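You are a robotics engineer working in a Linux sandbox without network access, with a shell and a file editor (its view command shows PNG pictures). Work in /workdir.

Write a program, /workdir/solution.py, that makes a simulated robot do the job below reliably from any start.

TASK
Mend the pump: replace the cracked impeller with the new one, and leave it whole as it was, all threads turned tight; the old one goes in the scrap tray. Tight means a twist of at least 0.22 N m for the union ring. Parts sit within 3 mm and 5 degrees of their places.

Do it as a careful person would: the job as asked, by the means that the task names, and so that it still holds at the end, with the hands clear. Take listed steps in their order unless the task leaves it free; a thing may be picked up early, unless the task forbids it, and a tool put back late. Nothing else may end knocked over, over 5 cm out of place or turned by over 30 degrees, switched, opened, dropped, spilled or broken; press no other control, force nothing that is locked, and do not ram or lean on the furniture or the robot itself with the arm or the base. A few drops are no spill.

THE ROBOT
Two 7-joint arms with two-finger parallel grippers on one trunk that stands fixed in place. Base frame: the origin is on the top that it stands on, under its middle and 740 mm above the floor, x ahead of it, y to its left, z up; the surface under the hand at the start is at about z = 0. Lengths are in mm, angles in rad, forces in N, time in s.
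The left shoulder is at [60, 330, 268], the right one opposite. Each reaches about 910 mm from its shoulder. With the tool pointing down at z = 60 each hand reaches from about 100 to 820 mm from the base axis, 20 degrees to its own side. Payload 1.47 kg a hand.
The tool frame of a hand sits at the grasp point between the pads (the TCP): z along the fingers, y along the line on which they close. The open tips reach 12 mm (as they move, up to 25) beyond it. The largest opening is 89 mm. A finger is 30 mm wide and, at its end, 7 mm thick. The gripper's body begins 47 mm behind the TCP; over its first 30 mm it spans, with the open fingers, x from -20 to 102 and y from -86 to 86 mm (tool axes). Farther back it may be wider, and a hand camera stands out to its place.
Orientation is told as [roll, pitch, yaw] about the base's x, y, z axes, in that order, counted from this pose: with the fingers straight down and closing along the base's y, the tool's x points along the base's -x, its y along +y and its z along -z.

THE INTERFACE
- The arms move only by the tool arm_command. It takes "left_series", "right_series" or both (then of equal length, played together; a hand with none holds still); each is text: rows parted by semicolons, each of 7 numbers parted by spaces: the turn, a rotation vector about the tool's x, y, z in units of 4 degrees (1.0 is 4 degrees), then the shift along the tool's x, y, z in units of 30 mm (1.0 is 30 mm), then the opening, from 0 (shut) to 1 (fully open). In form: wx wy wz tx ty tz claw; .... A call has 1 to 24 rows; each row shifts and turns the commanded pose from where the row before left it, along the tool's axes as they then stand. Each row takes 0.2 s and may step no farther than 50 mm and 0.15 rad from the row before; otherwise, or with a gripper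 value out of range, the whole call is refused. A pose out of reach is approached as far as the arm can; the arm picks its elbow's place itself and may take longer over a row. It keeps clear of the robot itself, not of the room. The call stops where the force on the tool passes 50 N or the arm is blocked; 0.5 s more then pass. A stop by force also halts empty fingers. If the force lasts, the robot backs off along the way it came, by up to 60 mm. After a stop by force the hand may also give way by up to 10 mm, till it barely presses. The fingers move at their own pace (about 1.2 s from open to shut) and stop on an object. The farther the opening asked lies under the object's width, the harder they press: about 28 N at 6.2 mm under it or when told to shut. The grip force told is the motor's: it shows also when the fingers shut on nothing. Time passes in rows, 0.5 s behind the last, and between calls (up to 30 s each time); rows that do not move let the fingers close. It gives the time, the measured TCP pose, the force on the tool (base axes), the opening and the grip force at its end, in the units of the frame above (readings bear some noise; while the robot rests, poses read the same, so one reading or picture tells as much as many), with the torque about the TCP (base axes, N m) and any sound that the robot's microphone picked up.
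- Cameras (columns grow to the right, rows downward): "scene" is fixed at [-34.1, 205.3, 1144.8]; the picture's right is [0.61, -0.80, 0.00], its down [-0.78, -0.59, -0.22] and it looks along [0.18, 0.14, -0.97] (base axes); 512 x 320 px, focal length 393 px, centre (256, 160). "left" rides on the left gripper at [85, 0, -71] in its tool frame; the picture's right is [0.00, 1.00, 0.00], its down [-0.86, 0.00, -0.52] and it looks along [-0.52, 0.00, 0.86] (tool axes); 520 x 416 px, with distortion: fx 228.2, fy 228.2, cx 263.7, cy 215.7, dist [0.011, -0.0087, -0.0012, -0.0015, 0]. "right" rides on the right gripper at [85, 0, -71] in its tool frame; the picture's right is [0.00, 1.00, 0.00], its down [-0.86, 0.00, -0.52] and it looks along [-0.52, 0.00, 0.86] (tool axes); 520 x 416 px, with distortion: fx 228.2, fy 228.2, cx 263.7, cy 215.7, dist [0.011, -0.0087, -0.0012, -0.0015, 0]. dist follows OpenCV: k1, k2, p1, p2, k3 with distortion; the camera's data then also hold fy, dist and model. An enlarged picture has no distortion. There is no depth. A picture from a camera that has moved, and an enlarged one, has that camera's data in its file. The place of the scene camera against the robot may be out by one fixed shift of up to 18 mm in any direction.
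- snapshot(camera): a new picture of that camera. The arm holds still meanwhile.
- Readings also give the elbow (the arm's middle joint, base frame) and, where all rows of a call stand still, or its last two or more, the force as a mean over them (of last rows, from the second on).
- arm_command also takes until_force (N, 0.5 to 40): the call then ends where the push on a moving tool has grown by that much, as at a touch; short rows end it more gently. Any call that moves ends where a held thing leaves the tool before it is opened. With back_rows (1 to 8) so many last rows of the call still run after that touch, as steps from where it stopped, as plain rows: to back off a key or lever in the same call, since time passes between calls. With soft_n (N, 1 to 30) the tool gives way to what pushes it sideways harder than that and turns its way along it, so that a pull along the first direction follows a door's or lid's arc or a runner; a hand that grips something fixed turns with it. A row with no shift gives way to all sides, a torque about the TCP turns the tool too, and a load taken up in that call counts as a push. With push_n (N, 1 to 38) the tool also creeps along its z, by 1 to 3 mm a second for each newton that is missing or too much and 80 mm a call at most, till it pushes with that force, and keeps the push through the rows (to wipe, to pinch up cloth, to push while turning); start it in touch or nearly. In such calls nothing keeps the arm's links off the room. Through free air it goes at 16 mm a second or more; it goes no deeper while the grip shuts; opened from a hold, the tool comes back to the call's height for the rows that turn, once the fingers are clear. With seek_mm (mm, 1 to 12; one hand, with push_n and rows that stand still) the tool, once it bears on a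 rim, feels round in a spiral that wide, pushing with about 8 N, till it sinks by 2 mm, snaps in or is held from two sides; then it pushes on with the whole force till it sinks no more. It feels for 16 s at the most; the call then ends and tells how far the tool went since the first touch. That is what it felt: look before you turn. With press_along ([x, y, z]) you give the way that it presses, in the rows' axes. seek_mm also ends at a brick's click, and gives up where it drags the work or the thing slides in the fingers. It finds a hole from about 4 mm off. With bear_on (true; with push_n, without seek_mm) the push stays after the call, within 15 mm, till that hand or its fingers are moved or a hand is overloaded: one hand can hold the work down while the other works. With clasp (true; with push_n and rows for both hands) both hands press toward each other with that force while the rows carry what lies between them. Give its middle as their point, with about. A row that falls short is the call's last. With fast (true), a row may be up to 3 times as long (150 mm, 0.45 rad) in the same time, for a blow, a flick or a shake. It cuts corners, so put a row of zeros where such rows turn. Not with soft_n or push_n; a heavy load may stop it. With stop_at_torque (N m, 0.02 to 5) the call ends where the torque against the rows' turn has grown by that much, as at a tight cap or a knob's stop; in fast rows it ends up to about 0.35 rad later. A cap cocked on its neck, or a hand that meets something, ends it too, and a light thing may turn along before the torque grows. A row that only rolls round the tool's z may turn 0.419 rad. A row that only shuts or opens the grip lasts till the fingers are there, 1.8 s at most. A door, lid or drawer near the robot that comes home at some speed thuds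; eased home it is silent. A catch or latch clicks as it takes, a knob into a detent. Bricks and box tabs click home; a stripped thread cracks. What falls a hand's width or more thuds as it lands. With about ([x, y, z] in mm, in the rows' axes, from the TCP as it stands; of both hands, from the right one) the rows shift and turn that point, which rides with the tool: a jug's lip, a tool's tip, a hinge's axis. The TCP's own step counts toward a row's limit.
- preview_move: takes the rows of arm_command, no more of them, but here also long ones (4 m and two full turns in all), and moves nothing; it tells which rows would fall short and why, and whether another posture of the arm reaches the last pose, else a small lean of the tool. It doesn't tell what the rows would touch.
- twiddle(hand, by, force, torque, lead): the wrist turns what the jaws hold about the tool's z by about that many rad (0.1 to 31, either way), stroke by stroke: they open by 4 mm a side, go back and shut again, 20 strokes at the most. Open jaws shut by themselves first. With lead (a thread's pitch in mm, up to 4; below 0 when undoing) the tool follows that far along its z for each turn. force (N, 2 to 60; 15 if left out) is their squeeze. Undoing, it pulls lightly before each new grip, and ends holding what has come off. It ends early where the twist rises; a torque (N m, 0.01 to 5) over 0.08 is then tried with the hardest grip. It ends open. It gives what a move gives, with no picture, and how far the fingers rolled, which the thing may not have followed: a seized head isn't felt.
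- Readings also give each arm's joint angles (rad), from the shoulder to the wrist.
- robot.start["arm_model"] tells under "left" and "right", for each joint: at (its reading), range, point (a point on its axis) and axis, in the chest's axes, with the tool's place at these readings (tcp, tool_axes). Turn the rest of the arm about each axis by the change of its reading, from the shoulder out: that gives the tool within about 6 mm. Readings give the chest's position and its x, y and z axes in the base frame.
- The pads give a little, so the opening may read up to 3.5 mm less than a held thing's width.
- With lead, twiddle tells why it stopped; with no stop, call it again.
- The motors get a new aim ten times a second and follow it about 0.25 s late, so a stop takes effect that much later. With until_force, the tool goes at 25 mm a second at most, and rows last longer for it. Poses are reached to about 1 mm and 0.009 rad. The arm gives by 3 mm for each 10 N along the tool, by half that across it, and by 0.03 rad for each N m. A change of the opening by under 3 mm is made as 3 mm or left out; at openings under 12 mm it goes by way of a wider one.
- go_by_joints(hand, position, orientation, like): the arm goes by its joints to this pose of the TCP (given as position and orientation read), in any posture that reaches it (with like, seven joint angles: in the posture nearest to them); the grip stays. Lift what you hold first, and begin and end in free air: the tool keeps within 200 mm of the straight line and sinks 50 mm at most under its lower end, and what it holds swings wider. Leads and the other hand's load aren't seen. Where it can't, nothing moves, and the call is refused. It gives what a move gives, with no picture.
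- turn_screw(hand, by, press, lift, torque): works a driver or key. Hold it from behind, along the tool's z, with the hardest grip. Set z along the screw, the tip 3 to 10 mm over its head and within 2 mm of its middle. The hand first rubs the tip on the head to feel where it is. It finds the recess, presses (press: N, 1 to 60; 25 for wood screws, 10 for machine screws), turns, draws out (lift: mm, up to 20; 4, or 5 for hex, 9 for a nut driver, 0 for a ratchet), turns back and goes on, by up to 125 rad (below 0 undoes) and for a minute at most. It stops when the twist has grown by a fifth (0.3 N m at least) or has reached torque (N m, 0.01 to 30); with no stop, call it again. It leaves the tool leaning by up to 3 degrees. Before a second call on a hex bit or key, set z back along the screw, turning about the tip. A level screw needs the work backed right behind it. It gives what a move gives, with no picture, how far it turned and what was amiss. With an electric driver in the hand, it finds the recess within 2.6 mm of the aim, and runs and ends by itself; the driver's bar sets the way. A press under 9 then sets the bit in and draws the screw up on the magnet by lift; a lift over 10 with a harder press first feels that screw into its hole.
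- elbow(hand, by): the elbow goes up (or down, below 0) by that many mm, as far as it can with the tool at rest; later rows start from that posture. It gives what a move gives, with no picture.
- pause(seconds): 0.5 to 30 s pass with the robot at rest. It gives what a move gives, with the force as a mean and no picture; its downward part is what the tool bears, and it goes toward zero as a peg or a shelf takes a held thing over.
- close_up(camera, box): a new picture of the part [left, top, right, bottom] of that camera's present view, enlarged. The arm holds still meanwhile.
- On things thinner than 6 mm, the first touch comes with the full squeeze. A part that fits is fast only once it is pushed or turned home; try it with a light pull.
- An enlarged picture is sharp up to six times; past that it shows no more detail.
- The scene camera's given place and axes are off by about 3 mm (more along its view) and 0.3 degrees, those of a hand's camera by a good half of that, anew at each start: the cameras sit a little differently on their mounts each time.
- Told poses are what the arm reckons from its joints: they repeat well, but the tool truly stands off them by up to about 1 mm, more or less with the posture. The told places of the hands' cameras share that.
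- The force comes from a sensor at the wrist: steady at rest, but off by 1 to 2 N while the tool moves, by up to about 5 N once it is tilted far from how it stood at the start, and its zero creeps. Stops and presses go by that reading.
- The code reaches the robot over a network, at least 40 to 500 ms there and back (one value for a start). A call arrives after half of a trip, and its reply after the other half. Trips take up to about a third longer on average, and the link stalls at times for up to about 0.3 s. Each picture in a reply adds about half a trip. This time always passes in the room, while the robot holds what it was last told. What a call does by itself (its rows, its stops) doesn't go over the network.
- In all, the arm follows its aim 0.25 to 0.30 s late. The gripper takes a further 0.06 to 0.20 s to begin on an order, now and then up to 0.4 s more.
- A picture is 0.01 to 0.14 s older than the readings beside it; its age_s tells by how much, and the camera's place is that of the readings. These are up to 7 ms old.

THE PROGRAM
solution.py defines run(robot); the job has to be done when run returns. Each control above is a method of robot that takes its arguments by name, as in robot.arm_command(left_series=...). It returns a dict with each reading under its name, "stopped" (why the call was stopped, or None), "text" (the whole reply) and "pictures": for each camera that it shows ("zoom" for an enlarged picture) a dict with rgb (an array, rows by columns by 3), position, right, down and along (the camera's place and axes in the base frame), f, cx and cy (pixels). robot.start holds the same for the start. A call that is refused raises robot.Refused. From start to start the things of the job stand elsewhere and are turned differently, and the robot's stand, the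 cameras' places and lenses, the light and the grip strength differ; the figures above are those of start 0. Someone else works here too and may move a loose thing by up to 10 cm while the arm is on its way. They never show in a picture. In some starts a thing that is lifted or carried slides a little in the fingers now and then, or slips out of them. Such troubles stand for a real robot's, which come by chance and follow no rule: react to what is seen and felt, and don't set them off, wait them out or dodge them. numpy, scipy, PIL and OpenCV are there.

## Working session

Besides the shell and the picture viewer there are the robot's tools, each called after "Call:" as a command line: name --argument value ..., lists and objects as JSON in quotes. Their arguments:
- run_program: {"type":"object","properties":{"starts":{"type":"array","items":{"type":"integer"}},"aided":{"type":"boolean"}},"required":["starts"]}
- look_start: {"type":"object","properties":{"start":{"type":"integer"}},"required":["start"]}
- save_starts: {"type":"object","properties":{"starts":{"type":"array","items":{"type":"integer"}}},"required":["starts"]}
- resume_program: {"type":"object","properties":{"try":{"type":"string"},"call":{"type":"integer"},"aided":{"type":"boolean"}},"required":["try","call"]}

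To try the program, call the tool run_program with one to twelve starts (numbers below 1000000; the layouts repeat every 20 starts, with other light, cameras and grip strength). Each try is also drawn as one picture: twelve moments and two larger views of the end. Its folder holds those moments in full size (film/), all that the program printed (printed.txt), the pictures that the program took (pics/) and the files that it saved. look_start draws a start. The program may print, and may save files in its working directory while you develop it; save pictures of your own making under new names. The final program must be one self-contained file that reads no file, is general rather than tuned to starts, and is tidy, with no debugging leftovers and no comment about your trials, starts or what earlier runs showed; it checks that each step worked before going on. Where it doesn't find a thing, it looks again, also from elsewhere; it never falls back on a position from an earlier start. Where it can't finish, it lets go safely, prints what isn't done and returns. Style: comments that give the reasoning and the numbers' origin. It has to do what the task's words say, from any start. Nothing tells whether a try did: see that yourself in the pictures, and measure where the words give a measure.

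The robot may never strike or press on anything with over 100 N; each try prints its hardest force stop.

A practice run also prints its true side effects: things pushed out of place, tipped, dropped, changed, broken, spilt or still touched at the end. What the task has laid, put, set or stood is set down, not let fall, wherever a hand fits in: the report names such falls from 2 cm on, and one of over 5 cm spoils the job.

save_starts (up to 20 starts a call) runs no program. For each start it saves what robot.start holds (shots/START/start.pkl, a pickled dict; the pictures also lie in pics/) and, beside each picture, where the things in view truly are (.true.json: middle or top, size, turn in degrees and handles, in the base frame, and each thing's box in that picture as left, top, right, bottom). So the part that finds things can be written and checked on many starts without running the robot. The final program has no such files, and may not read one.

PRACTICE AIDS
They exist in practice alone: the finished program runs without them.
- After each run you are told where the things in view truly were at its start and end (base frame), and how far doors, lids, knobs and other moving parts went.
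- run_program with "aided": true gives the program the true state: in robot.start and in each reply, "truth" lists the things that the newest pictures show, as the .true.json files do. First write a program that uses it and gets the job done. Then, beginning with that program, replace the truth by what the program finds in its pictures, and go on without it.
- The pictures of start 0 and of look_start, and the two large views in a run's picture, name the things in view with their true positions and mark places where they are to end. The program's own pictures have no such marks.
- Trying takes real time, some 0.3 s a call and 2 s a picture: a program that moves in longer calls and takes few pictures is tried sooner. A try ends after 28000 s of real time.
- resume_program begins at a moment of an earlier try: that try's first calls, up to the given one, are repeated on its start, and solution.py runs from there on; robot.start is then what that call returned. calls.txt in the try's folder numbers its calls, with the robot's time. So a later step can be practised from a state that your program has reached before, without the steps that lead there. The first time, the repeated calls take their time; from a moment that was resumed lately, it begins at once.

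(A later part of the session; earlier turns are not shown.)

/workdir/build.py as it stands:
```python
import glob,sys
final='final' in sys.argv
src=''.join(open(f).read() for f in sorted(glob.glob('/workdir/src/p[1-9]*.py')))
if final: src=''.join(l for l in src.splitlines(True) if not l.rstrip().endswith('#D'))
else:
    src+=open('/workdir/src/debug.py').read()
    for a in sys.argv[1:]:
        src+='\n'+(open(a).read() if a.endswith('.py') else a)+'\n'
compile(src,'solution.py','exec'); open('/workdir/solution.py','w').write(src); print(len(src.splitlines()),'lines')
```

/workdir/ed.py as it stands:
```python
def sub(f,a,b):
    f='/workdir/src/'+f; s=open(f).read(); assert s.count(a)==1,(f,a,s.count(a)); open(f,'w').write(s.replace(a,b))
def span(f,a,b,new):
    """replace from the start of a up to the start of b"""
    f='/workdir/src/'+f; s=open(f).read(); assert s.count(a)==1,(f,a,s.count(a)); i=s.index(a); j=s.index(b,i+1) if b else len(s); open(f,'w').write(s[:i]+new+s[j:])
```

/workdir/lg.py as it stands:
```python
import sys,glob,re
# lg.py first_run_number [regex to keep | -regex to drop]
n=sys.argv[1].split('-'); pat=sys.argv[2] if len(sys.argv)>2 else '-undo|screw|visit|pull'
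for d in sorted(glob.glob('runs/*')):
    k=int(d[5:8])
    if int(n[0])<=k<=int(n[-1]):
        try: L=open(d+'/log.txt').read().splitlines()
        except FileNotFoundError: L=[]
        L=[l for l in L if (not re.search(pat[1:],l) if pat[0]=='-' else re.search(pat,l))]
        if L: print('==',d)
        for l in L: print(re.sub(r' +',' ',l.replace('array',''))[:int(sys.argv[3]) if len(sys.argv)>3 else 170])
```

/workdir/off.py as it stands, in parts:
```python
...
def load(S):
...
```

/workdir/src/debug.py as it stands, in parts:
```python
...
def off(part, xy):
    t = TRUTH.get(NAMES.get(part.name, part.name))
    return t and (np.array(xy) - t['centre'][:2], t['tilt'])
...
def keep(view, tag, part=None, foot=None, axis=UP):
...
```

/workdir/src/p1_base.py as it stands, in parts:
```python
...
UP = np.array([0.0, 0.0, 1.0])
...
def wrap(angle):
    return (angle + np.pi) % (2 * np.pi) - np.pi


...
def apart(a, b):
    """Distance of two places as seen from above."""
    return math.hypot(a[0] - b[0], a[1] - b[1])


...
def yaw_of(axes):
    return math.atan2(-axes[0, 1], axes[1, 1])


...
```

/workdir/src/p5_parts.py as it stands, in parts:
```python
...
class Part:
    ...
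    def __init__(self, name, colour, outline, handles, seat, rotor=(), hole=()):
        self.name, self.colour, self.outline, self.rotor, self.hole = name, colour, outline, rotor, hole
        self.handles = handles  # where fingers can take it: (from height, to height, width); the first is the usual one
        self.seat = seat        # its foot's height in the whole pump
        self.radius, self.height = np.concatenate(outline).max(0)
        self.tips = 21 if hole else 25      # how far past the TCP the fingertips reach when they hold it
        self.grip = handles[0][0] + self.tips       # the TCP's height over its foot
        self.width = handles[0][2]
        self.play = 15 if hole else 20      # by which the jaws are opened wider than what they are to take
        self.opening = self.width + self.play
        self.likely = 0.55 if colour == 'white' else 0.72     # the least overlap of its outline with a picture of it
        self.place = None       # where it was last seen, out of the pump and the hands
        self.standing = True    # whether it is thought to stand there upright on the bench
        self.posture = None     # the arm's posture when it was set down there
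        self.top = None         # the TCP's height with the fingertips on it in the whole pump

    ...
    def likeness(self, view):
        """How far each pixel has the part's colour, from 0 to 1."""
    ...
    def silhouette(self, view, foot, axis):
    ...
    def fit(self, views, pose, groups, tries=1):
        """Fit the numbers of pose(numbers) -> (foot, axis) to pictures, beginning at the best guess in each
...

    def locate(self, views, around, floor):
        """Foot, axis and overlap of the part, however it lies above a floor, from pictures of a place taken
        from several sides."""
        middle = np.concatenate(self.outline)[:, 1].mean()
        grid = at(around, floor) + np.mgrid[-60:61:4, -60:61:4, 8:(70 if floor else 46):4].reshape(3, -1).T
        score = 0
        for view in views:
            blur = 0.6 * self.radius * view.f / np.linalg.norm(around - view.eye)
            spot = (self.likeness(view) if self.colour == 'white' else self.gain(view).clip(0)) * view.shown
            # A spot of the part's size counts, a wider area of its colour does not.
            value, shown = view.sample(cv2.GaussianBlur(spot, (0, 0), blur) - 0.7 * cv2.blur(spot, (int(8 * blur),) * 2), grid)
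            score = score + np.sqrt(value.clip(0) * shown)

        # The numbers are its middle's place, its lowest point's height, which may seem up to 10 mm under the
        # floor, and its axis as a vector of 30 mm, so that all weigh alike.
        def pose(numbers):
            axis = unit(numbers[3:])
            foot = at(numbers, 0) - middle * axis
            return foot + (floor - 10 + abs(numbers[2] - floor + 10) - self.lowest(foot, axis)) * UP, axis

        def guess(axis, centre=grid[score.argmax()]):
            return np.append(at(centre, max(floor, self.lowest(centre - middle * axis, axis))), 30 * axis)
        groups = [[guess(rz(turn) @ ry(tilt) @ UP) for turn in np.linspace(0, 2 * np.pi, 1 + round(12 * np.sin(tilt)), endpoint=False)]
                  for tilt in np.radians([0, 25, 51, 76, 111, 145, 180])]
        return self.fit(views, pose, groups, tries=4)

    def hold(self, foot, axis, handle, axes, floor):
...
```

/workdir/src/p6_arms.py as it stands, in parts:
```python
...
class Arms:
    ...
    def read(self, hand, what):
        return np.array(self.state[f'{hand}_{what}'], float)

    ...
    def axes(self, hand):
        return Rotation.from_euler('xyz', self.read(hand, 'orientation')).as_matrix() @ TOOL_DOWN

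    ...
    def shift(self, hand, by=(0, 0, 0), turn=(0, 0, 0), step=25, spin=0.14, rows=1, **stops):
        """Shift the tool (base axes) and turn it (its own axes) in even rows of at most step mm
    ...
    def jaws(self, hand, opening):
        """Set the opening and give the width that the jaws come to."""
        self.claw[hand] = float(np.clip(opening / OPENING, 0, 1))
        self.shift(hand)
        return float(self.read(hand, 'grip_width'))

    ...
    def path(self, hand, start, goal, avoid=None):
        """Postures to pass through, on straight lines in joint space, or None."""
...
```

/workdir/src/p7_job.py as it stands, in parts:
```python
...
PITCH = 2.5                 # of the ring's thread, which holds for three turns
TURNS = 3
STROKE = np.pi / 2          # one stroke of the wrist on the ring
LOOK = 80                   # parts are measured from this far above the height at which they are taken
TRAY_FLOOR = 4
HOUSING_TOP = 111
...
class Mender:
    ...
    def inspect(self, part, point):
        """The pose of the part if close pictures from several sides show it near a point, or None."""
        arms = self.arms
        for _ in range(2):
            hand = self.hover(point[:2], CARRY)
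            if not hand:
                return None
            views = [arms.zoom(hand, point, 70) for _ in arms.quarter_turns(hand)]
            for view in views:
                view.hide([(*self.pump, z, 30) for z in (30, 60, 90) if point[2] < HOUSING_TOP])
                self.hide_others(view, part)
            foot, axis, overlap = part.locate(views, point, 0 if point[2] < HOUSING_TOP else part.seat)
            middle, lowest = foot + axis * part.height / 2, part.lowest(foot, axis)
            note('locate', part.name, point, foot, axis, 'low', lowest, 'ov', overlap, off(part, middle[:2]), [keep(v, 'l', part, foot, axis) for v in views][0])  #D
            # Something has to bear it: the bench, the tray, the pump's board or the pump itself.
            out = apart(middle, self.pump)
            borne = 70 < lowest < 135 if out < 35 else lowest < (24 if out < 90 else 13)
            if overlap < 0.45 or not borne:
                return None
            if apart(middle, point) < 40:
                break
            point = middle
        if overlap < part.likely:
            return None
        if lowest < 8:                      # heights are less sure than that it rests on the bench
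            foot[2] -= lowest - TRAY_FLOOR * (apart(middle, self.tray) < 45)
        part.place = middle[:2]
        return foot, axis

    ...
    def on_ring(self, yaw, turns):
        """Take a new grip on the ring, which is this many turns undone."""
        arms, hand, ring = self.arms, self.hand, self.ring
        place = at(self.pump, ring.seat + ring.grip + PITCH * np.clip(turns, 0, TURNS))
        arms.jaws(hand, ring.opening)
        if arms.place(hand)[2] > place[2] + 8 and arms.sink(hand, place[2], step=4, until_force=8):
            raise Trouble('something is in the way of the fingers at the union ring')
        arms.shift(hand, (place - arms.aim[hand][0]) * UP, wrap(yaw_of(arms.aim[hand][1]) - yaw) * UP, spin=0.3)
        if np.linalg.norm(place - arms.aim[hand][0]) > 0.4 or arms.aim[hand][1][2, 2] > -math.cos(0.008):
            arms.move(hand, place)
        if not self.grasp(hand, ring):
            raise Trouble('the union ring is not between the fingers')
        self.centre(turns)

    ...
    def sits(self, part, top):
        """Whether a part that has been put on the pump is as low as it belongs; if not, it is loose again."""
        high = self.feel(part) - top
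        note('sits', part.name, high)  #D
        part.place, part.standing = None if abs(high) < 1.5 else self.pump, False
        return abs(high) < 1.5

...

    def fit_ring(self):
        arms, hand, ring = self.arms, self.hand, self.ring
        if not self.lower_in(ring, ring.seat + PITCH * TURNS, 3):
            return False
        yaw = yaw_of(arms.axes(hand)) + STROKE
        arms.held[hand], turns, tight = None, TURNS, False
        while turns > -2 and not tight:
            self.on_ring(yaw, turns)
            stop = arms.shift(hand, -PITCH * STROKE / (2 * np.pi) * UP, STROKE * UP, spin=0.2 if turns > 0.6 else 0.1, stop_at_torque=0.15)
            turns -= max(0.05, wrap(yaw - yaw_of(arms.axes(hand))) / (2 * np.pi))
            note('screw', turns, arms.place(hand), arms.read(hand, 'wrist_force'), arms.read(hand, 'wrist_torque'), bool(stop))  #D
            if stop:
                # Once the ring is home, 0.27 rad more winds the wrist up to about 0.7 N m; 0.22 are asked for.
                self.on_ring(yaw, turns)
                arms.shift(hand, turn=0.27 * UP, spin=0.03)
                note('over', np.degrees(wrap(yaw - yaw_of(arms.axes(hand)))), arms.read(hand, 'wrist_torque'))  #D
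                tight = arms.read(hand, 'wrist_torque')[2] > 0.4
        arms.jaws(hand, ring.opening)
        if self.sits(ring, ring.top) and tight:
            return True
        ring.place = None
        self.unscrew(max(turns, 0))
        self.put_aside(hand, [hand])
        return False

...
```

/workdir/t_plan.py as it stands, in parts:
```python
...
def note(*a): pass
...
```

```bash
cd /workdir && python lg.py 26 'over |screw.*True' 200; grep -l crack runs/*/log.txt | head -3; grep -h '   >' runs/026*/log.txt | sed 's/^ *[0-9]* *[0-9]* *> //' | cut -c1-130 | sed 's/[0-9.]\+/N/g' | sort | uniq -c | sort -rn | head -20
```

```text
== runs/026_start10
101 169 feel cover 184.90 -0.10
119 201 set down cover [ 0.1 0.1 -0.3] [0.1 0.3 0.5]
303 492 measure cover [176.86 10.73] 0.83 off (([ 1.86, -0.27]), 0) k07m
321 519 lower cover [ 0. -0.3 0.1] [-0.4 0.2 0.8]
327 529 feel cover 185.30 0.30
328 530 sits cover 0.40
403 664 screw -0.04 [340.3 99.6 125. ] [ 0.9 -0.7 0.6] [ 0.13 -0.07 -0.14] True
407 671 over 13.91 [-0.04 0.09 0.72]
== runs/026_start11
102 152 feel cover 184.30 -0.70
117 173 LOST cover [218.8 43.4]
137 199 locate cover [220. 45. 20.] [221.21 44.35 23.84] [-0.01 -0.02 -1. ] low -30.31 ov 0.94 (([-0.17, -1.33]), 0) k02l
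146 210 locate cover [260. 90. 20.] [222.13 45.47 23.25] [ 0.07 -0.08 -0.99] low -31.08 ov 0.92 (([ 2.93, -1.67]), 0) k06l
155 221 locate cover [290.15 150.05 125. ] [278.88 142.31 109.97] [ 0.79 0.58 -0.18] low 85.35 ov 0.51 (([ 79.29, 113.07]), 0) k10l
164 232 locate cover [336.2 130.58 30. ] [252.12 30.75 63.89] [-0. 0.98 -0.21] low 39.11 ov 0.85 (([31.06, 12.12]), 0) k14l
173 243 locate cover [309.62 196.1 30. ] [279.97 200.68 -30.58] [ 0.99 -0.01 -0.15] low -55.07 ov 0.43 (([ 85.68, 155.46]), 0) k18l
182 254 locate cover [244.1 169.52 30. ] [276.96 201.12 -2.68] [0.93 0.19 0.3 ] low -23.59 ov 0.57 (([ 81.18, 161.3 ]), 0) k22l
191 265 locate cover [270.68 104. 30. ] [222.31 45.26 9.38] [0.02 0.03 1. ] low 8.74 ov 0.92 (([1.96, 0.97]), 0) k26l
200 276 locate cover [222.96 45.97 36.36] [221.18 44.14 23.91] [-0.03 0.01 -1. ] low -30.27 ov 0.93 (([-0.7 , -0.48]), 0) k30l
220 300 locate cover [235. 40. 20.] [221.66 43.74 23.72] [-0.04 0.04 -1. ] low -30.54 ov 0.93 (([-0.51, -0.18]), 0) k34l
226 311 locate cover [630. 175. 20.] [689.1 137.33 105.98] [ 0.55 0.25 -0.8 ] low 59.16 ov 0.49 (([482.86, 98.98]), 0) k38l
242 329 locate cover [215. 60. 20.] [220.96 45.02 24.16] [-0.02 -0.04 -1. ] low -30.04 ov 0.93 (([-0.56, -0.93]), 0) k39l
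251 341 locate cover [260. 210. 20.] [308.46 200.53 -1.87] [-0.98 0.17 0.1 ] low -24.78 ov 0.49 (([ 60.97, 160.06]), 0) k43l
270 362 locate cover [230. 60. 20.] [221.66 44.8 23.61] [-0.04 -0.04 -1. ] low -30.65 ov 0.92 (([-0.51, -1.18]), 0) k47l
279 374 locate cover [320. 210. 20.] [306.41 210.53 7.95] [ 0.6 -0.75 -0.27] low -16.98 ov 0.47 (([101.55, 145.2 ]), 0) k51l
299 404 locate cover [ 370. -525. 20.] [ 483.68 -604.19 61.21] [-0.56 0.53 -0.64] low 21.94 ov 0.00 (([ 247.68, -634.93]), 0) k55l
319 429 locate cover [220. 30. 20.] [220.63 43.58 24.27] [-0. 0.04 -1. ] low -29.92 ov 0.93 (([-0.47, -0.39]), 0) k59l
328 441 locate cover [325. 80. 20.] [223.7 45.05 21.05] [0.38 0.61 0.7 ] low 7.70 ov 0.78 (([13.02, 16.42]), 0) k63l
337 453 locate cover [234.02 61.42 39.88] [221.49 45. 23.8 ] [-0.03 -0.04 -1. ] low -30.43 ov 0.93 (([-0.31, -1.01]), 0) k67l
357 478 locate cover [205. 45. 20.] [220.32 44.3 24.3 ] [ 0.03 -0.01 -1. ] low -29.84 ov 0.93 (([ 0.03, -0.9 ]), 0) k71l
366 490 locate cover [330. 95. 20.] [341.51 96.3 13.63] [-1. -0. -0.] low -9.90 ov 0.55 (([93.51, 51.17]), 0) k75l
387 518 locate cover [200. 60. 20.] [220.32 45.12 24.42] [ 0.01 -0.06 -1. ] low -29.84 ov 0.93 (([-0.43, -1.49]), 0) k79l
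396 529 locate cover [180. 145. 20.] [233.6 10.52 52.36] [0.47 0.88 0.1 ] low 29.46 ov 0.00 (([ 25.33, -10.82]), 0) k83l
419 560 locate cover [275. 215. 20.] [272.81 200.21 0.34] [0.99 0.16 0.05] low -22.91 ov 0.51 (([ 78.42, 159.66]), 0) k87l
428 571 locate cover [215. 75. 20.] [221.2 45.04 23.54] [-0.02 0. -1. ] low -30.59 ov 0.93 (([-0.44, 0.08]), 0) k91l
448 594 locate cover [305. 215. 20.] [305.71 200.3 0.3 ] [-0.98 0.17 0.05] low -22.92 ov 0.51 (([ 58.16, 159.97]), 0) k95l
457 606 locate cover [230. 75. 20.] [221.73 44.64 23.65] [-0.04 0.02 -1. ] low -30.58 ov 0.92 (([-0.48, 0.15]), 0) k99l
472 625 locate cover [240. 105. 20.] [221.49 46.04 24.17] [ 0. -0.04 -1. ] low -30.03 ov 0.92 (([ 0.6 , -0.03]), 0) k103l
484 644 locate cover [235. 190. 20.] [316.82 200.85 1.53] [-0.98 0.18 -0.1 ] low -22.68 ov 0.52 (([ 69.37, 160.61]), 0) k107l
511 680 locate cover [205. 30. 20.] [220.34 43.4 24.16] [ 0. 0.07 -1. ] low -30.13 ov 0.93 (([-0.6, 0.3]), 0) k111l
520 692 locate cover [245. 90. 20.] [222.27 44.97 23.17] [-0.04 0.01 -1. ] low -31.02 ov 0.92 (([0.28, 0.31]), 0) k115l
== runs/026_start13
104 183 feel cover 182.40 -2.60
122 217 set down cover [ 0.6 -0.5 0.6] [0.2 0. 0.3]
195 338 measure cover [ 315.16 -120.63] 0.99 off (([-1.84, -0.63]), 0) k05m
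211 364 lower cover [ 0.31 0.16 -0.2 ] [0.1 0.5 0.4]
218 377 feel cover 182.30 -2.70
219 378 sits cover -0.10
291 515 screw 0.00 [112.3 -99.1 124.2] [-0.2 -1.7 0.3] [0.26 0.16 0.07] True
296 524 over 13.40 [-0.14 0.05 0.74]
== runs/026_start14
103 157 feel cover 184.30 -0.70
121 185 set down cover [ 0.3 0.5 -0.3] [0.5 0.2 0.1]
192 288 measure cover [380.85 225.94] 0.97 off (([-0.15, -0.06]), 0) k05m
197 295 bad grasp cover 2.0
218 321 locate cover [400. 275. 20.] [403.94 275.1 19.31] [ 0.01 -0. -1. ] low -34.76 ov 0.95 (([-0.74, 0.07]), 0) k06l
228 335 locate cover [310. 115. 20.] [304.4 102.27 -5.16] [-0.98 0.18 0.08] low -28.17 ov 0.52 (([-127.08, -167.99]), 0) k10l
237 346 locate cover [289.3 50.2 125. ] [377.56 171.02 142.73] [-0.65 -0.55 -0.51] low 109.86 ov 0.62 (([ -45.11, -118.97]), 0) k14l
246 358 locate cover [335.35 30.73 30. ] [340.98 1.08 -0.15] [-0.98 -0.04 0.18] low -22.36 ov 0.54 (([ -90.55, -275.06]), 0) k18l
255 369 locate cover [308.77 96.25 30. ] [236.03 104.35 6.77] [ 0.97 -0.03 -0.26] low -18.13 ov 0.52 (([-142.9 , -171.44]), 0) k22l
264 380 locate cover [243.25 69.67 30. ] [327.89 107.91 -14.96] [-0.96 0.07 0.26] low -36.34 ov 0.55 (([-103.1, -165.1]), 0) k26l
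273 391 locate cover [269.83 4.15 30. ] [238.03 -0.76 4.11] [ 1. -0.01 0.01] low -19.36 ov 0.50 (([-139.97, -276.04]), 0) k30l
291 415 locate cover [415. 275. 20.] [404.62 274.88 19.54] [-0.05 0.01 -1. ] low -34.69 ov 0.95 (([-1.69, 0.18]), 0) k34l
300 426 locate cover [295. 120. 20.] [306.65 101.68 -4.16] [-0.99 0.14 -0.06] low -28.13 ov 0.51 (([-125.02, -169.48]), 0) k38l
319 449 locate cover [405. 260. 20.] [404.01 274.48 19.59] [-0.01 0.03 -1. ] low -34.58 ov 0.95 (([-1.32, 0.34]), 0) k42l
324 458 locate cover [590. 165. 20.] [588.23 57.39 95.61] [ 0.24 0.6 -0.77] low 50.37 ov 0.00 (([ 189.76, -201.54]), 0) k46l
344 481 locate cover [395. 290. 20.] [403.79 275.46 19.25] [ 0. -0.03 -1. ] low -34.91 ov 0.95 (([-1.13, -0.33]), 0) k47l
353 494 locate cover [235. 115. 20.] [332.26 107.6 18.65] [-0.92 0.02 -0.4 ] low -8.41 ov 0.53 (([ -97.49, -166.89]), 0) k51l
365 514 locate cover [307.51 108.11 7.87] [304.38 102.09 -3.79] [-0.98 0.19 0.06] low -26.91 ov 0.51 (([-127.07, -167.76]), 0) k55l
383 539 locate cover [385. 270. 20.] [403.52 274.75 19.47] [ 0.02 0.03 -1. ] low -34.71 ov 0.95 (([-0.89, 0.44]), 0) k59l
392 550 locate cover [250. 115. 20.] [317.15 103.1 -7.46] [-0.99 0.13 0.03] low -30.81 ov 0.53 (([-114.62, -168.44]), 0) k63l
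414 582 locate cover [420. 260. 20.] [404.37 274.65 19.23] [-0.01 0. -1. ] low -34.84 ov 0.94 (([-0.97, -0.23]), 0) k67l
423 593 locate cover [355. 25. 20.] [341.51 -1.43 8.97] [-1. -0.06 0.05] low -14.23 ov 0.58 (([ -90.41, -278. ]), 0) k71l
441 618 locate cover [410. 290. 20.] [404.52 275.42 19.35] [-0.04 -0.02 -1. ] low -34.86 ov 0.95 (([-1.43, -0.2 ]), 0) k75l
450 630 locate cover [220. 110. 20.] [323.97 111.21 27.61] [-0.88 -0.14 -0.45] low -1.99 ov 0.54 (([-104.86, -167.55]), 0) k79l
460 645 locate cover [300.14 107.45 15.49] [305.12 102.32 -3.98] [-0.98 0.18 0.04] low -27.25 ov 0.51 (([-126.44, -167.94]), 0) k83l
480 669 locate cover [385. 255. 20.] [403.47 274.81 19.51] [ 0.03 -0.01 -1. ] low -34.64 ov 0.95 (([-0.83, -0.5 ]), 0) k87l
489 683 locate cover [250. -5. 20.] [237.38 -1.72 8.16] [ 1. 0.03 -0.03] low -15.58 ov 0.52 (([-140.65, -275.86]), 0) k91l
510 711 locate cover [380. 285. 20.] [403.18 275.36 19.51] [ 0.05 -0.02 -1. ] low -34.74 ov 0.95 (([-0.48, -0.27]), 0) k95l
523 733 locate cover [265. 115. 20.] [268.51 101.9 -5.24] [0.98 0.17 0.06] low -28.39 ov 0.51 (([-109.95, -168.43]), 0) k99l
542 757 locate cover [410. 240. 20.] [404.06 274. 19.86] [ 0. 0.04 -1. ] low -34.32 ov 0.94 (([-0.82, -0.01]), 0) k103l
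555 779 locate cover [325. -20. 20.] [340.67 -2.96 8.59] [-1. -0.03 -0.02] low -15.04 ov 0.55 (([ -91.32, -278.73]), 0) k107l
571 799 locate cover [370. 270. 20.] [403.06 274.89 19.56] [ 0.04 0. -1. ] low -34.63 ov 0.95 (([-0.94, -0.05]), 0) k111l
581 814 locate cover [380. -95. 20.] [ 461.95 -247.14 48.53] [-0.13 0.97 -0.21] low 23.78 ov 0.00 (([ 53.36, -495.97]), 0) k115l
597 834 locate cover [280. 120. 20.] [271.97 101.54 -4.83] [0.99 0.16 0.03] low -28.18 ov 0.52 (([-106.39, -169.1 ]), 0) k119l
606 845 locate cover [220. 95. 20.] [307.72 103.08 11.97] [-0.95 0.18 -0.27] low -12.95 ov 0.58 (([-122.86, -167.18]), 0) k123l
== runs/026_start15
107 170 feel cover 184.40 -0.60
125 199 set down cover [0.1 0.6 0.2] [-0.2 -0.2 0.6]
195 319 measure cover [ 314.74 -119.49] 0.98 off (([-0.26, -0.49]), 0) k04m
212 343 lower cover [0.87 0.38 7.6 ] [-0.1 -0.3 0.6]
213 352 sought cover [ 0.77 -3.42 5. ] [ 0. -0.2 1. ]
224 368 set down cover [0.3 0.7 4.7] [ 0.1 -0.5 0.3]
230 374 measure cover [294.68 -93.85] 0.98 off (([-0.32, -0.85]), 0) k05m
246 396 lower cover [ 0.17 -0.12 4.6 ] [-0.1 -0.7 1. ]
247 401 sought cover [ 1.87 -2.32 1. ] [-0.3 -0.3 0.6]
252 410 feel cover 184.30 -0.70
253 411 sits cover -0.10
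358 579 screw 0.01 [ 113.1 -169.2 124.6] [-0.8 -0.7 0.1] [ 0.11 -0.04 -0.42] True
363 588 over 13.85 [-0.16 -0.15 0.68]
== runs/026_start16
105 158 feel cover 184.40 -0.60
122 186 set down cover [-0.1 -0.1 -0.1] [-0.3 -0.2 0.2]
205 307 measure cover [176.69 10.04] 0.83 off (([1.69, 0.04]), 0) k03m
223 330 lower cover [-0.19 -0.3 4. ] [-0.3 -0.4 0. ]
224 341 sought cover [-2.89 0.1 0.6 ] [ 0.4 -0.7 0.7]
231 350 feel cover 184.30 -0.70
232 351 sits cover -0.10
308 478 screw -0.05 [339.5 100. 125.4] [-1.6 1.8 1.8] [-0.1 0.08 -0.37] True
313 485 over 12.99 [ 0.01 -0.08 0.9 ]
== runs/026_start17
 99 187 feel cover 184.50 -0.50
118 224 set down cover [-0.3 0. -0.1] [ 1.1 -0.3 0.5]
198 368 measure cover [170.74 -30.71] 0.83 off (([ 0.74, -0.71]), 0) k04m
215 399 lower cover [0.01 0.26 0. ] [ 0.4 -0.4 0.4]
222 411 feel cover 184.20 -0.80
223 412 sits cover -0.30
296 559 screw -0.06 [339.9 49.9 125.4] [ 3. -1.3 -0.5] [ 0. -0.09 -0.28] True
300 567 over 13.40 [-0.03 0.05 0.67]
== runs/026_start18
104 161 feel cover 184.20 -0.80
114 179 LOST cover [371.8 146.4]
137 212 locate cover [370. 150. 20.] [366.32 144.49 -1.16] [-0. -0.08 1. ] low -2.56 ov 0.77 (([ 0.29, -1.61]), 0) k03l
142 220 measure cover [365.64 143.94] 0.71 off (([-0.36, -0.06]), 0) k07m
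162 246 locate cover [370. 145. 20.] [366.33 144.09 -0.8 ] [-0. 0. 1.] low -0.87 ov 0.78 (([0.26, 0.17]), 0) k08l
166 252 measure cover [365.6 144.14] 0.71 off (([-0.4 , 0.14]), 0) k12m
187 279 locate cover [370. 145. 20.] [366.33 144.1 -1.17] [-0.01 -0. 1. ] low -1.32 ov 0.78 (([0.12, 0.04]), 0) k13l
191 286 measure cover [365.67 143.89] 0.71 off (([-0.33, -0.11]), 0) k17m
212 313 locate cover [370. 145. 20.] [366.21 144.26 -1.09] [-0.01 -0.01 1. ] low -1.26 ov 0.78 (([0.02, 0.09]), 0) k18l
216 319 measure cover [365.86 143.91] 0.71 off (([-0.14, -0.09]), 0) k22m
237 346 locate cover [370. 145. 20.] [366.22 144.07 -0.69] [-0.01 -0.01 1. ] low -0.87 ov 0.78 (([ 0.04, -0.13]), 0) k23l
241 353 measure cover [365.72 144.02] 0.72 off (([-0.28, 0.02]), 0) k27m
262 380 locate cover [370. 145. 20.] [366.35 144.37 -1.3 ] [-0.01 -0.02 1. ] low -1.63 ov 0.78 (([ 0.08, -0.04]), 0) k28l
266 387 measure cover [365.74 143.97] 0.71 off (([-0.26, -0.03]), 0) k32m
== runs/026_start19
105 183 feel cover 183.90 -1.10
123 216 set down cover [ 0.5 -0.2 0. ] [-0.4 0. 0.2]
385 646 measure cover [176.34 9.73] 0.84 off (([0.34, 0.73]), 0) k30m
403 674 lower cover [-0.08 -0.27 4.1 ] [-0.7 -0.1 0.1]
404 692 sought cover [-1.78 -0.37 0.3 ] [ 0.5 -2.2 5.9]
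412 705 feel cover 184.10 -0.90
413 706 sits cover 0.20
485 840 screw -0.01 [339.1 100.4 124.4] [-1.9 1.7 -0.6] [-0.9 -0.57 -0.09] True
489 848 over 14.14 [ 0. -0.19 0.6 ]
== runs/026_start5
 99 193 feel cover 184.10 -0.90
118 229 set down cover [ 0.8 -0.3 17.3] [-0.5 0.3 0.5]
197 373 measure cover [177.48 10.74] 0.85 off (([0.48, 0.74]), 0) k05m
214 405 lower cover [ 0.35 -0.48 0.2 ] [-0.1 -0.3 0.9]
219 415 feel cover 184.30 -0.70
220 416 sits cover 0.20
289 561 screw -0.01 [340.4 100.8 125.6] [ 1.4 -1.5 -0.6] [ 0.05 -0.05 -0.17] True
294 570 over 13.80 [ 0.07 -0.03 0.77]
== runs/026_start8
103 174 feel cover 184.40 -0.60
121 206 set down cover [ 0.3 -0.3 -0.6] [-0.4 -0.1 0.9]
212 368 measure cover [185.3 -25.14] 0.95 off (([0.3 , 0.86]), 0) k04m
230 396 lower cover [ 0. -0.3 -0.6] [-0.1 -0.1 0.9]
236 406 feel cover 184.70 -0.30
237 406 sits cover 0.30
307 531 screw -0.01 [ 10.8 151. 125.4] [ 0.4 -1.2 0. ] [ 0.62 0.24 -0.19] True
312 540 over 13.74 [0.1 0.01 0.94]
== runs/026_start9
 99 153 feel cover 184.60 -0.40
116 180 set down cover [ 0.2 0.3 -0.3] [-0.1 0.2 0.3]
194 309 measure cover [145.1 -74.37] 0.88 off (([-0.9 , -0.37]), 0) k04m
211 332 lower cover [-0.3 -0.1 -0.2] [-1.2 -0.2 0.3]
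218 342 feel cover 184.40 -0.60
219 342 sits cover -0.20
295 468 screw -0.04 [289.6 47.9 125.6] [-2.6 -2.7 -0.2] [ 0.01 -0.3 -0.36] True
300 474 over 13.33 [-0.05 -0.18 0.7 ]
runs/013_start0/log.txt
runs/014_start1/log.txt
runs/014_start2/log.txt
      5 arm_command ['right hand out of reach, approached as far as the arm can: row N (row N: the arm would meet the other arm; short by 
      2 arm_command ['the right tool went since the first touch: [-N, N, -N]']
      2 arm_command ['stopped in row N (left hand): the held thing left the tool; the commanded pose is now the measured one']
      1 go_by_joints ['heard: thud', 'stopped (left hand): the held thing left the tool; the commanded pose is now the measured one']
      1 arm_command ['the right tool went since the first touch: [N, -N, N]', 'stopped in row N (right hand): it sank and bears agai
      1 arm_command ['the right tool went since the first touch: [-N, -N, -N]', 'stopped in row N (right hand): it sank and bears ag
      1 arm_command ['the left tool went since the first touch: [N, -N, -N]']
      1 arm_command ['the left tool went since the first touch: [-N, N, N]', 'stopped in row N (left hand): it sank and bears again,
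      1 arm_command ['the left tool went since the first touch: [-N, N, -N]']
      1 arm_command ['heard: thud', 'stopped in row N (left hand): the held thing left the tool; the commanded pose is now the measured on
```

```bash
cd /workdir && ls runs/026_start10 | head -50; tail -22 runs/026_start10/trace.txt | cut -c1-220
```

```text
calls.txt
cp_held_cov_109.gz
cp_held_cov_307.gz
cp_held_cra_136.gz
cp_held_cra_194.gz
cp_held_cra_249.gz
cp_held_new_279.gz
cp_held_uni_340.gz
cp_held_uni_82.gz
film
film.png
k01m.jpg
k01m.pkl
k02m.jpg
k02m.pkl
k03m.jpg
k03m.pkl
k04m.jpg
k04m.pkl
k05m.jpg
k05m.pkl
k06m.jpg
k06m.pkl
k07m.jpg
k07m.pkl
k08m.jpg
k08m.pkl
log.txt
pics
printed.txt
solution.py
trace.txt
397 652.1 arm l n6 [0.0 0.0 -90.0 | 0.0 0.0 -0.0]  p 339.8 99.0 125.7 o 0.0 -0.1 134.9 F 0.3 0.0 0.0 T -0.04 0.03 -0.01 w 73.2 g 0 q -0.59 -0.62 1.25 2.52 0.73 0.98 -0.65 
398 653.7 arm l n1 [0.0 0.0 0.0 | 0.0 0.0 0.0]  p 340.3 99.4 126.1 o -0.1 -0.1 135.0 F 1.9 2.0 0.9 T -0.01 -0.07 -0.02 w 58.0 g 27 q -0.59 -0.62 1.25 2.52 0.73 0.98 -0.65 
399 657.6 arm l n16 [0.0 0.0 90.0 | 0.0 0.0 0.6] {'stop_at_torque': 0.15} p 340.5 99.6 125.0 o -0.2 -0.3 45.0 F 3.4 1.8 1.8 T 0.31 0.26 -0.04 w 58.0 g 27 q -0.32 -0.37 1.01 2.56 0.42 0.82 -1.99 
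400 659.4 arm l n1 [0.0 0.0 0.0 | 0.0 0.0 0.0]  p 340.5 99.5 124.9 o -0.2 -0.4 44.8 F 0.2 0.1 0.1 T -0.06 0.00 -0.01 w 73.2 g 0 q -0.32 -0.37 1.02 2.56 0.42 0.82 -1.99 
401 661.4 arm l n6 [0.0 0.0 -90.0 | 0.0 0.0 -0.0]  p 339.8 99.0 125.2 o -0.1 -0.3 135.0 F 0.3 0.3 0.0 T -0.07 0.02 -0.01 w 73.2 g 0 q -0.59 -0.61 1.25 2.52 0.72 0.97 -0.65 
402 663.0 arm l n1 [0.0 0.0 0.0 | 0.0 0.0 0.0]  p 339.6 100.0 125.3 o -0.2 -0.2 135.1 F 0.6 1.6 0.9 T -0.47 0.38 -0.14 w 58.0 g 27 q -0.59 -0.61 1.25 2.53 0.72 0.97 -0.65 
403 664.1 arm l n16 [0.0 0.0 90.0 | 0.0 0.0 0.6] {'stop_at_torque': 0.15} p 340.3 99.6 125.0 o -0.2 0.0 131.3 F 0.9 -0.7 0.6 T 0.13 -0.07 -0.14 w 57.6 g 27 q -0.57 -0.59 1.24 2.53 0.69 0.95 -0.69 STOP
404 666.0 arm l n1 [0.0 0.0 0.0 | 0.0 0.0 0.0]  p 340.3 99.6 124.9 o -0.2 -0.1 131.5 F 0.3 0.2 0.1 T -0.06 0.01 -0.02 w 72.8 g 0 q -0.57 -0.59 1.24 2.53 0.69 0.95 -0.69 
405 666.9 arm l n1 [0.0 0.0 -3.2 | 0.0 -0.0 -1.0]  p 340.1 99.5 126.7 o -0.2 -0.1 134.9 F 0.3 0.2 0.2 T -0.08 0.01 -0.02 w 72.8 g 0 q -0.58 -0.60 1.24 2.53 0.70 0.97 -0.64 
406 668.5 arm l n1 [0.0 0.0 0.0 | 0.0 0.0 0.0]  p 340.1 99.5 126.8 o -0.1 -0.1 134.8 F 0.1 -0.8 0.0 T 0.19 -0.28 0.09 w 58.0 g 27 q -0.58 -0.60 1.24 2.53 0.70 0.97 -0.64 
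407 671.3 arm l n10 [0.0 0.0 15.5 | 0.0 0.0 0.0]  p 340.1 99.6 126.8 o -0.2 -0.2 120.6 F -0.1 -0.6 0.8 T -0.04 0.09 0.72 w 56.8 g 27 q -0.54 -0.54 1.21 2.53 0.64 0.93 -0.84 
408 672.6 arm l n1 [0.0 0.0 0.0 | 0.0 0.0 0.0]  p 340.0 99.7 126.7 o -0.2 -0.2 119.4 F 0.4 0.0 0.1 T -0.04 0.03 -0.03 w 73.2 g 0 q -0.53 -0.54 1.20 2.53 0.64 0.93 -0.86 
409 673.8 arm l n2 [0.0 0.0 0.0 | -0.0 -0.2 -39.0]  p 339.7 100.0 165.7 o -0.2 -0.1 119.4 F 0.3 0.3 0.0 T -0.08 0.02 -0.02 w 73.2 g 0 q -0.48 -0.62 1.09 2.48 0.62 1.07 -0.87 
410 675.4 arm l n1 [0.0 0.0 0.0 | 0.0 0.0 0.0]  p 339.6 100.0 165.5 o -0.2 -0.2 119.4 F 0.3 0.1 -0.3 T -0.05 0.03 -0.02 w 38.4 g 0 q -0.48 -0.62 1.09 2.48 0.62 1.07 -0.87 
411 676.4 arm l n1 [-0.2 0.0 0.0 | 0.1 0.2 3.0]  p 339.9 99.8 162.7 o 0.2 -0.3 119.4 F 0.0 0.3 0.2 T -0.08 -0.03 -0.03 w 38.4 g 0 q -0.49 -0.61 1.10 2.48 0.62 1.07 -0.87 
412 677.5 arm l n1 [0.2 0.3 0.4 | 0.4 -0.0 0.7]  p 339.9 99.9 161.9 o -0.3 -0.2 118.9 F 0.1 0.2 0.2 T -0.07 -0.02 -0.03 w 38.4 g 0 q -0.48 -0.61 1.10 2.49 0.62 1.06 -0.87 
413 678.5 arm l n1 [-0.3 0.2 -0.2 | 0.5 -0.0 -0.1]  p 340.3 99.0 161.7 o 0.3 0.2 118.9 F 0.2 0.0 0.2 T -0.04 0.00 -0.02 w 38.4 g 0 q -0.48 -0.60 1.09 2.48 0.62 1.06 -0.88 
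414 681.8 arm l n16 [0.0 0.0 0.0 | -0.1 -0.1 23.7] {'until_force': 3} p 340.1 99.1 145.2 o 0.3 0.2 118.9 F 0.0 0.3 0.8 T -0.05 0.00 -0.02 w 38.4 g 0 q -0.50 -0.57 1.14 2.51 0.63 1.00 -0.88 STOP
415 682.7 arm l n1 [0.0 0.0 0.0 | 0.0 0.0 -5.0]  p 339.9 99.3 150.4 o 0.3 0.2 118.9 F 0.3 0.0 -0.1 T -0.03 0.02 -0.03 w 38.4 g 0 q -0.49 -0.58 1.12 2.51 0.63 1.01 -0.88 
416 684.1 arm l n1 [0.0 0.0 0.0 | 0.0 0.0 0.0]  p 339.9 99.1 150.3 o 0.3 0.2 119.1 F 0.2 0.0 0.0 T -0.03 -0.01 -0.03 w 53.2 g 0 q -0.49 -0.58 1.12 2.50 0.63 1.01 -0.87 
417 688.3 arm l n4 [0.0 0.0 0.0 | 0.3 0.4 -84.8] {'until_force': 15} p 339.9 99.1 234.7 o 0.3 0.2 119.2 F 0.2 -0.1 0.2 T -0.03 0.00 -0.03 w 53.2 g 0 q -0.43 -0.67 0.93 2.35 0.55 1.28 -0.85 
418 690.1 arm r n1 [0.0 0.0 0.0 | 0.0 0.0 0.0]  p 506.9 -302.5 477.9 o -11.3 -5.5 52.1 F 0.8 -1.3 0.2 T 0.19 0.11 0.04 w 88.8 g 0 q 0.56 -0.20 -0.39 1.57 -0.16 1.55 2.40 
```

```bash
cd /workdir && cp -r src src_bak3 && cat > /tmp/e1.py <<'EOF'
import sys; sys.path.insert(0,'/workdir')
from ed import *
sub('p5_parts.py',"""        self.likely = 0.55 if colour == 'white' else 0.72     # the least overlap of its outline with a picture of it
""","""        self.likely = 0.53 if colour == 'white' else 0.72     # the least match of its outline with pictures of it
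""")
sub('p5_parts.py','''    def locate(self, views, around, floor):
        """Foot, axis and overlap of the part, however it lies above a floor, from pictures of a place taken
        from several sides."""
''','''    def contrast(self, views, foot, axis):
        """The share of its outline in the pictures along which its own colour ends and another begins."""
        edge = length = 0
        for view in views:
            mask, blur = self.silhouette(view, foot, axis), 1.2 * view.f / np.linalg.norm(foot - view.eye)
            rim = (cv2.morphologyEx(np.uint8(mask > 0.5), cv2.MORPH_GRADIENT, np.ones((3, 3))) > 0) & view.shown
            looks = np.dstack([np.log(view.rgb + 15), self.likeness(view)])
            inside, outside = (cv2.GaussianBlur(looks * side[..., None], (0, 0), blur)[rim]
                               / cv2.GaussianBlur(side, (0, 0), blur)[rim, None] for side in (mask, 1 - mask))
            edge += ((abs(inside - outside)[:, :3].max(1) / 0.3).clip(0, 1) * (2 * inside[:, 3]).clip(0, 1)).sum()
            length += rim.sum()
        return edge / (length + 50)

    def locate(self, views, around, floor):
        """Foot and axis of the part, however it lies above a floor, from pictures of a place taken from
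        several sides; and how well they match those pictures, from 0 to 1."""
''')
sub('p5_parts.py',"""        return self.fit(views, pose, groups, tries=4)
""","""        foot, axis, overlap = self.fit(views, pose, groups, tries=4)
        return foot, axis, (overlap + self.contrast(views, foot, axis)) / 2
""")
span('p7_job.py',"            foot, axis, overlap = part.locate(","        part.place = middle[:2]\n","""            foot, axis, match = part.locate(views, point, 0 if point[2] < HOUSING_TOP else part.seat)
            middle, lowest = foot + axis * part.height / 2, part.lowest(foot, axis)
            note('locate', part.name, point, foot, axis, 'low', lowest, 'ov', match, off(part, middle[:2]), [keep(v, 'l', part, foot, axis) for v in views][0])  #D
            # Something has to bear it: the bench, the tray, the pump's board or the pump itself.
            out = apart(middle, self.pump)
            borne = 70 < lowest < 135 if out < 35 else lowest < (24 if out < 90 else 16)
            if match < 0.4 or not borne:
                return None
            if apart(middle, point) < 40:
                break
            point = middle
        if match < part.likely:
            return None
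        if lowest < 8 or out > 90:          # heights are less sure than that it rests on the bench
            foot[2] -= lowest - TRAY_FLOOR * (apart(middle, self.tray) < 45)
""")
span('p7_job.py',"            if stop:\n                # Once the ring is home","        arms.jaws(hand, ring.opening)\n        if self.sits(ring","""            tight = stop and self.tighten(yaw, turns)
""")
sub('p7_job.py',"""    def fit_ring(self):
""",'''    def tighten(self, yaw, turns):
        """Turn on in small steps until the wrist, at rest, bears twice the twist that is asked for."""
        arms, hand = self.arms, self.hand
        self.on_ring(yaw, turns)
        for _ in range(10):
            arms.shift(hand, turn=0.04 * UP, spin=0.02)
            note('over', np.degrees(wrap(yaw - yaw_of(arms.axes(hand)))), arms.read(hand, 'wrist_torque'), arms.read(hand, 'grip_width'))  #D
            if arms.read(hand, 'wrist_torque')[2] > 2 * TIGHT:
                return True
        return False

    def fit_ring(self):
''')
sub('p7_job.py',"TURNS = 3\n","TURNS = 3\nTIGHT = 0.22                # N m, as the task asks\n")
EOF
python /tmp/e1.py && python build.py && python t_loc.py 'runs/02[3-6]*' | tail -8 && python - <<'EOF'
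import pickle
R=pickle.load(open('/tmp/loc.pkl','rb'))
for name in sorted({r[2] for r in R}):
    print(name,'true',sorted(round(float(r[5]),2) for r in R if r[2]==name and r[6] is not None and r[6]<13)[:6],'false',sorted((round(float(r[5]),2) for r in R if r[2]==name and (r[6] is None or r[6]>=13)),reverse=True)[:6])
EOF
```

```text
1570 lines
86 cases 1.0148825645446777
miss runs/023_start12/k03l.pkl cracked impeller ov 0.55 err 38.7 tilt 10/76 lead 11 low -5
miss runs/024_start12/k01l.pkl cracked impeller ov 0.53 err 35.8 tilt 10/76 lead 8 low -4
cover true [0.83, 0.87, 0.88, 0.88, 0.88, 0.88] false [0.66, 0.58, 0.45, 0.44, 0.43, 0.42]
cracked impeller true [0.81, 0.83, 0.86, 0.88] false [0.55, 0.53, 0.52, 0.42]
new impeller true [0.65] false [0.44, 0.42, 0.41, 0.4, 0.36, 0.33]
union ring true [0.9] false []
```

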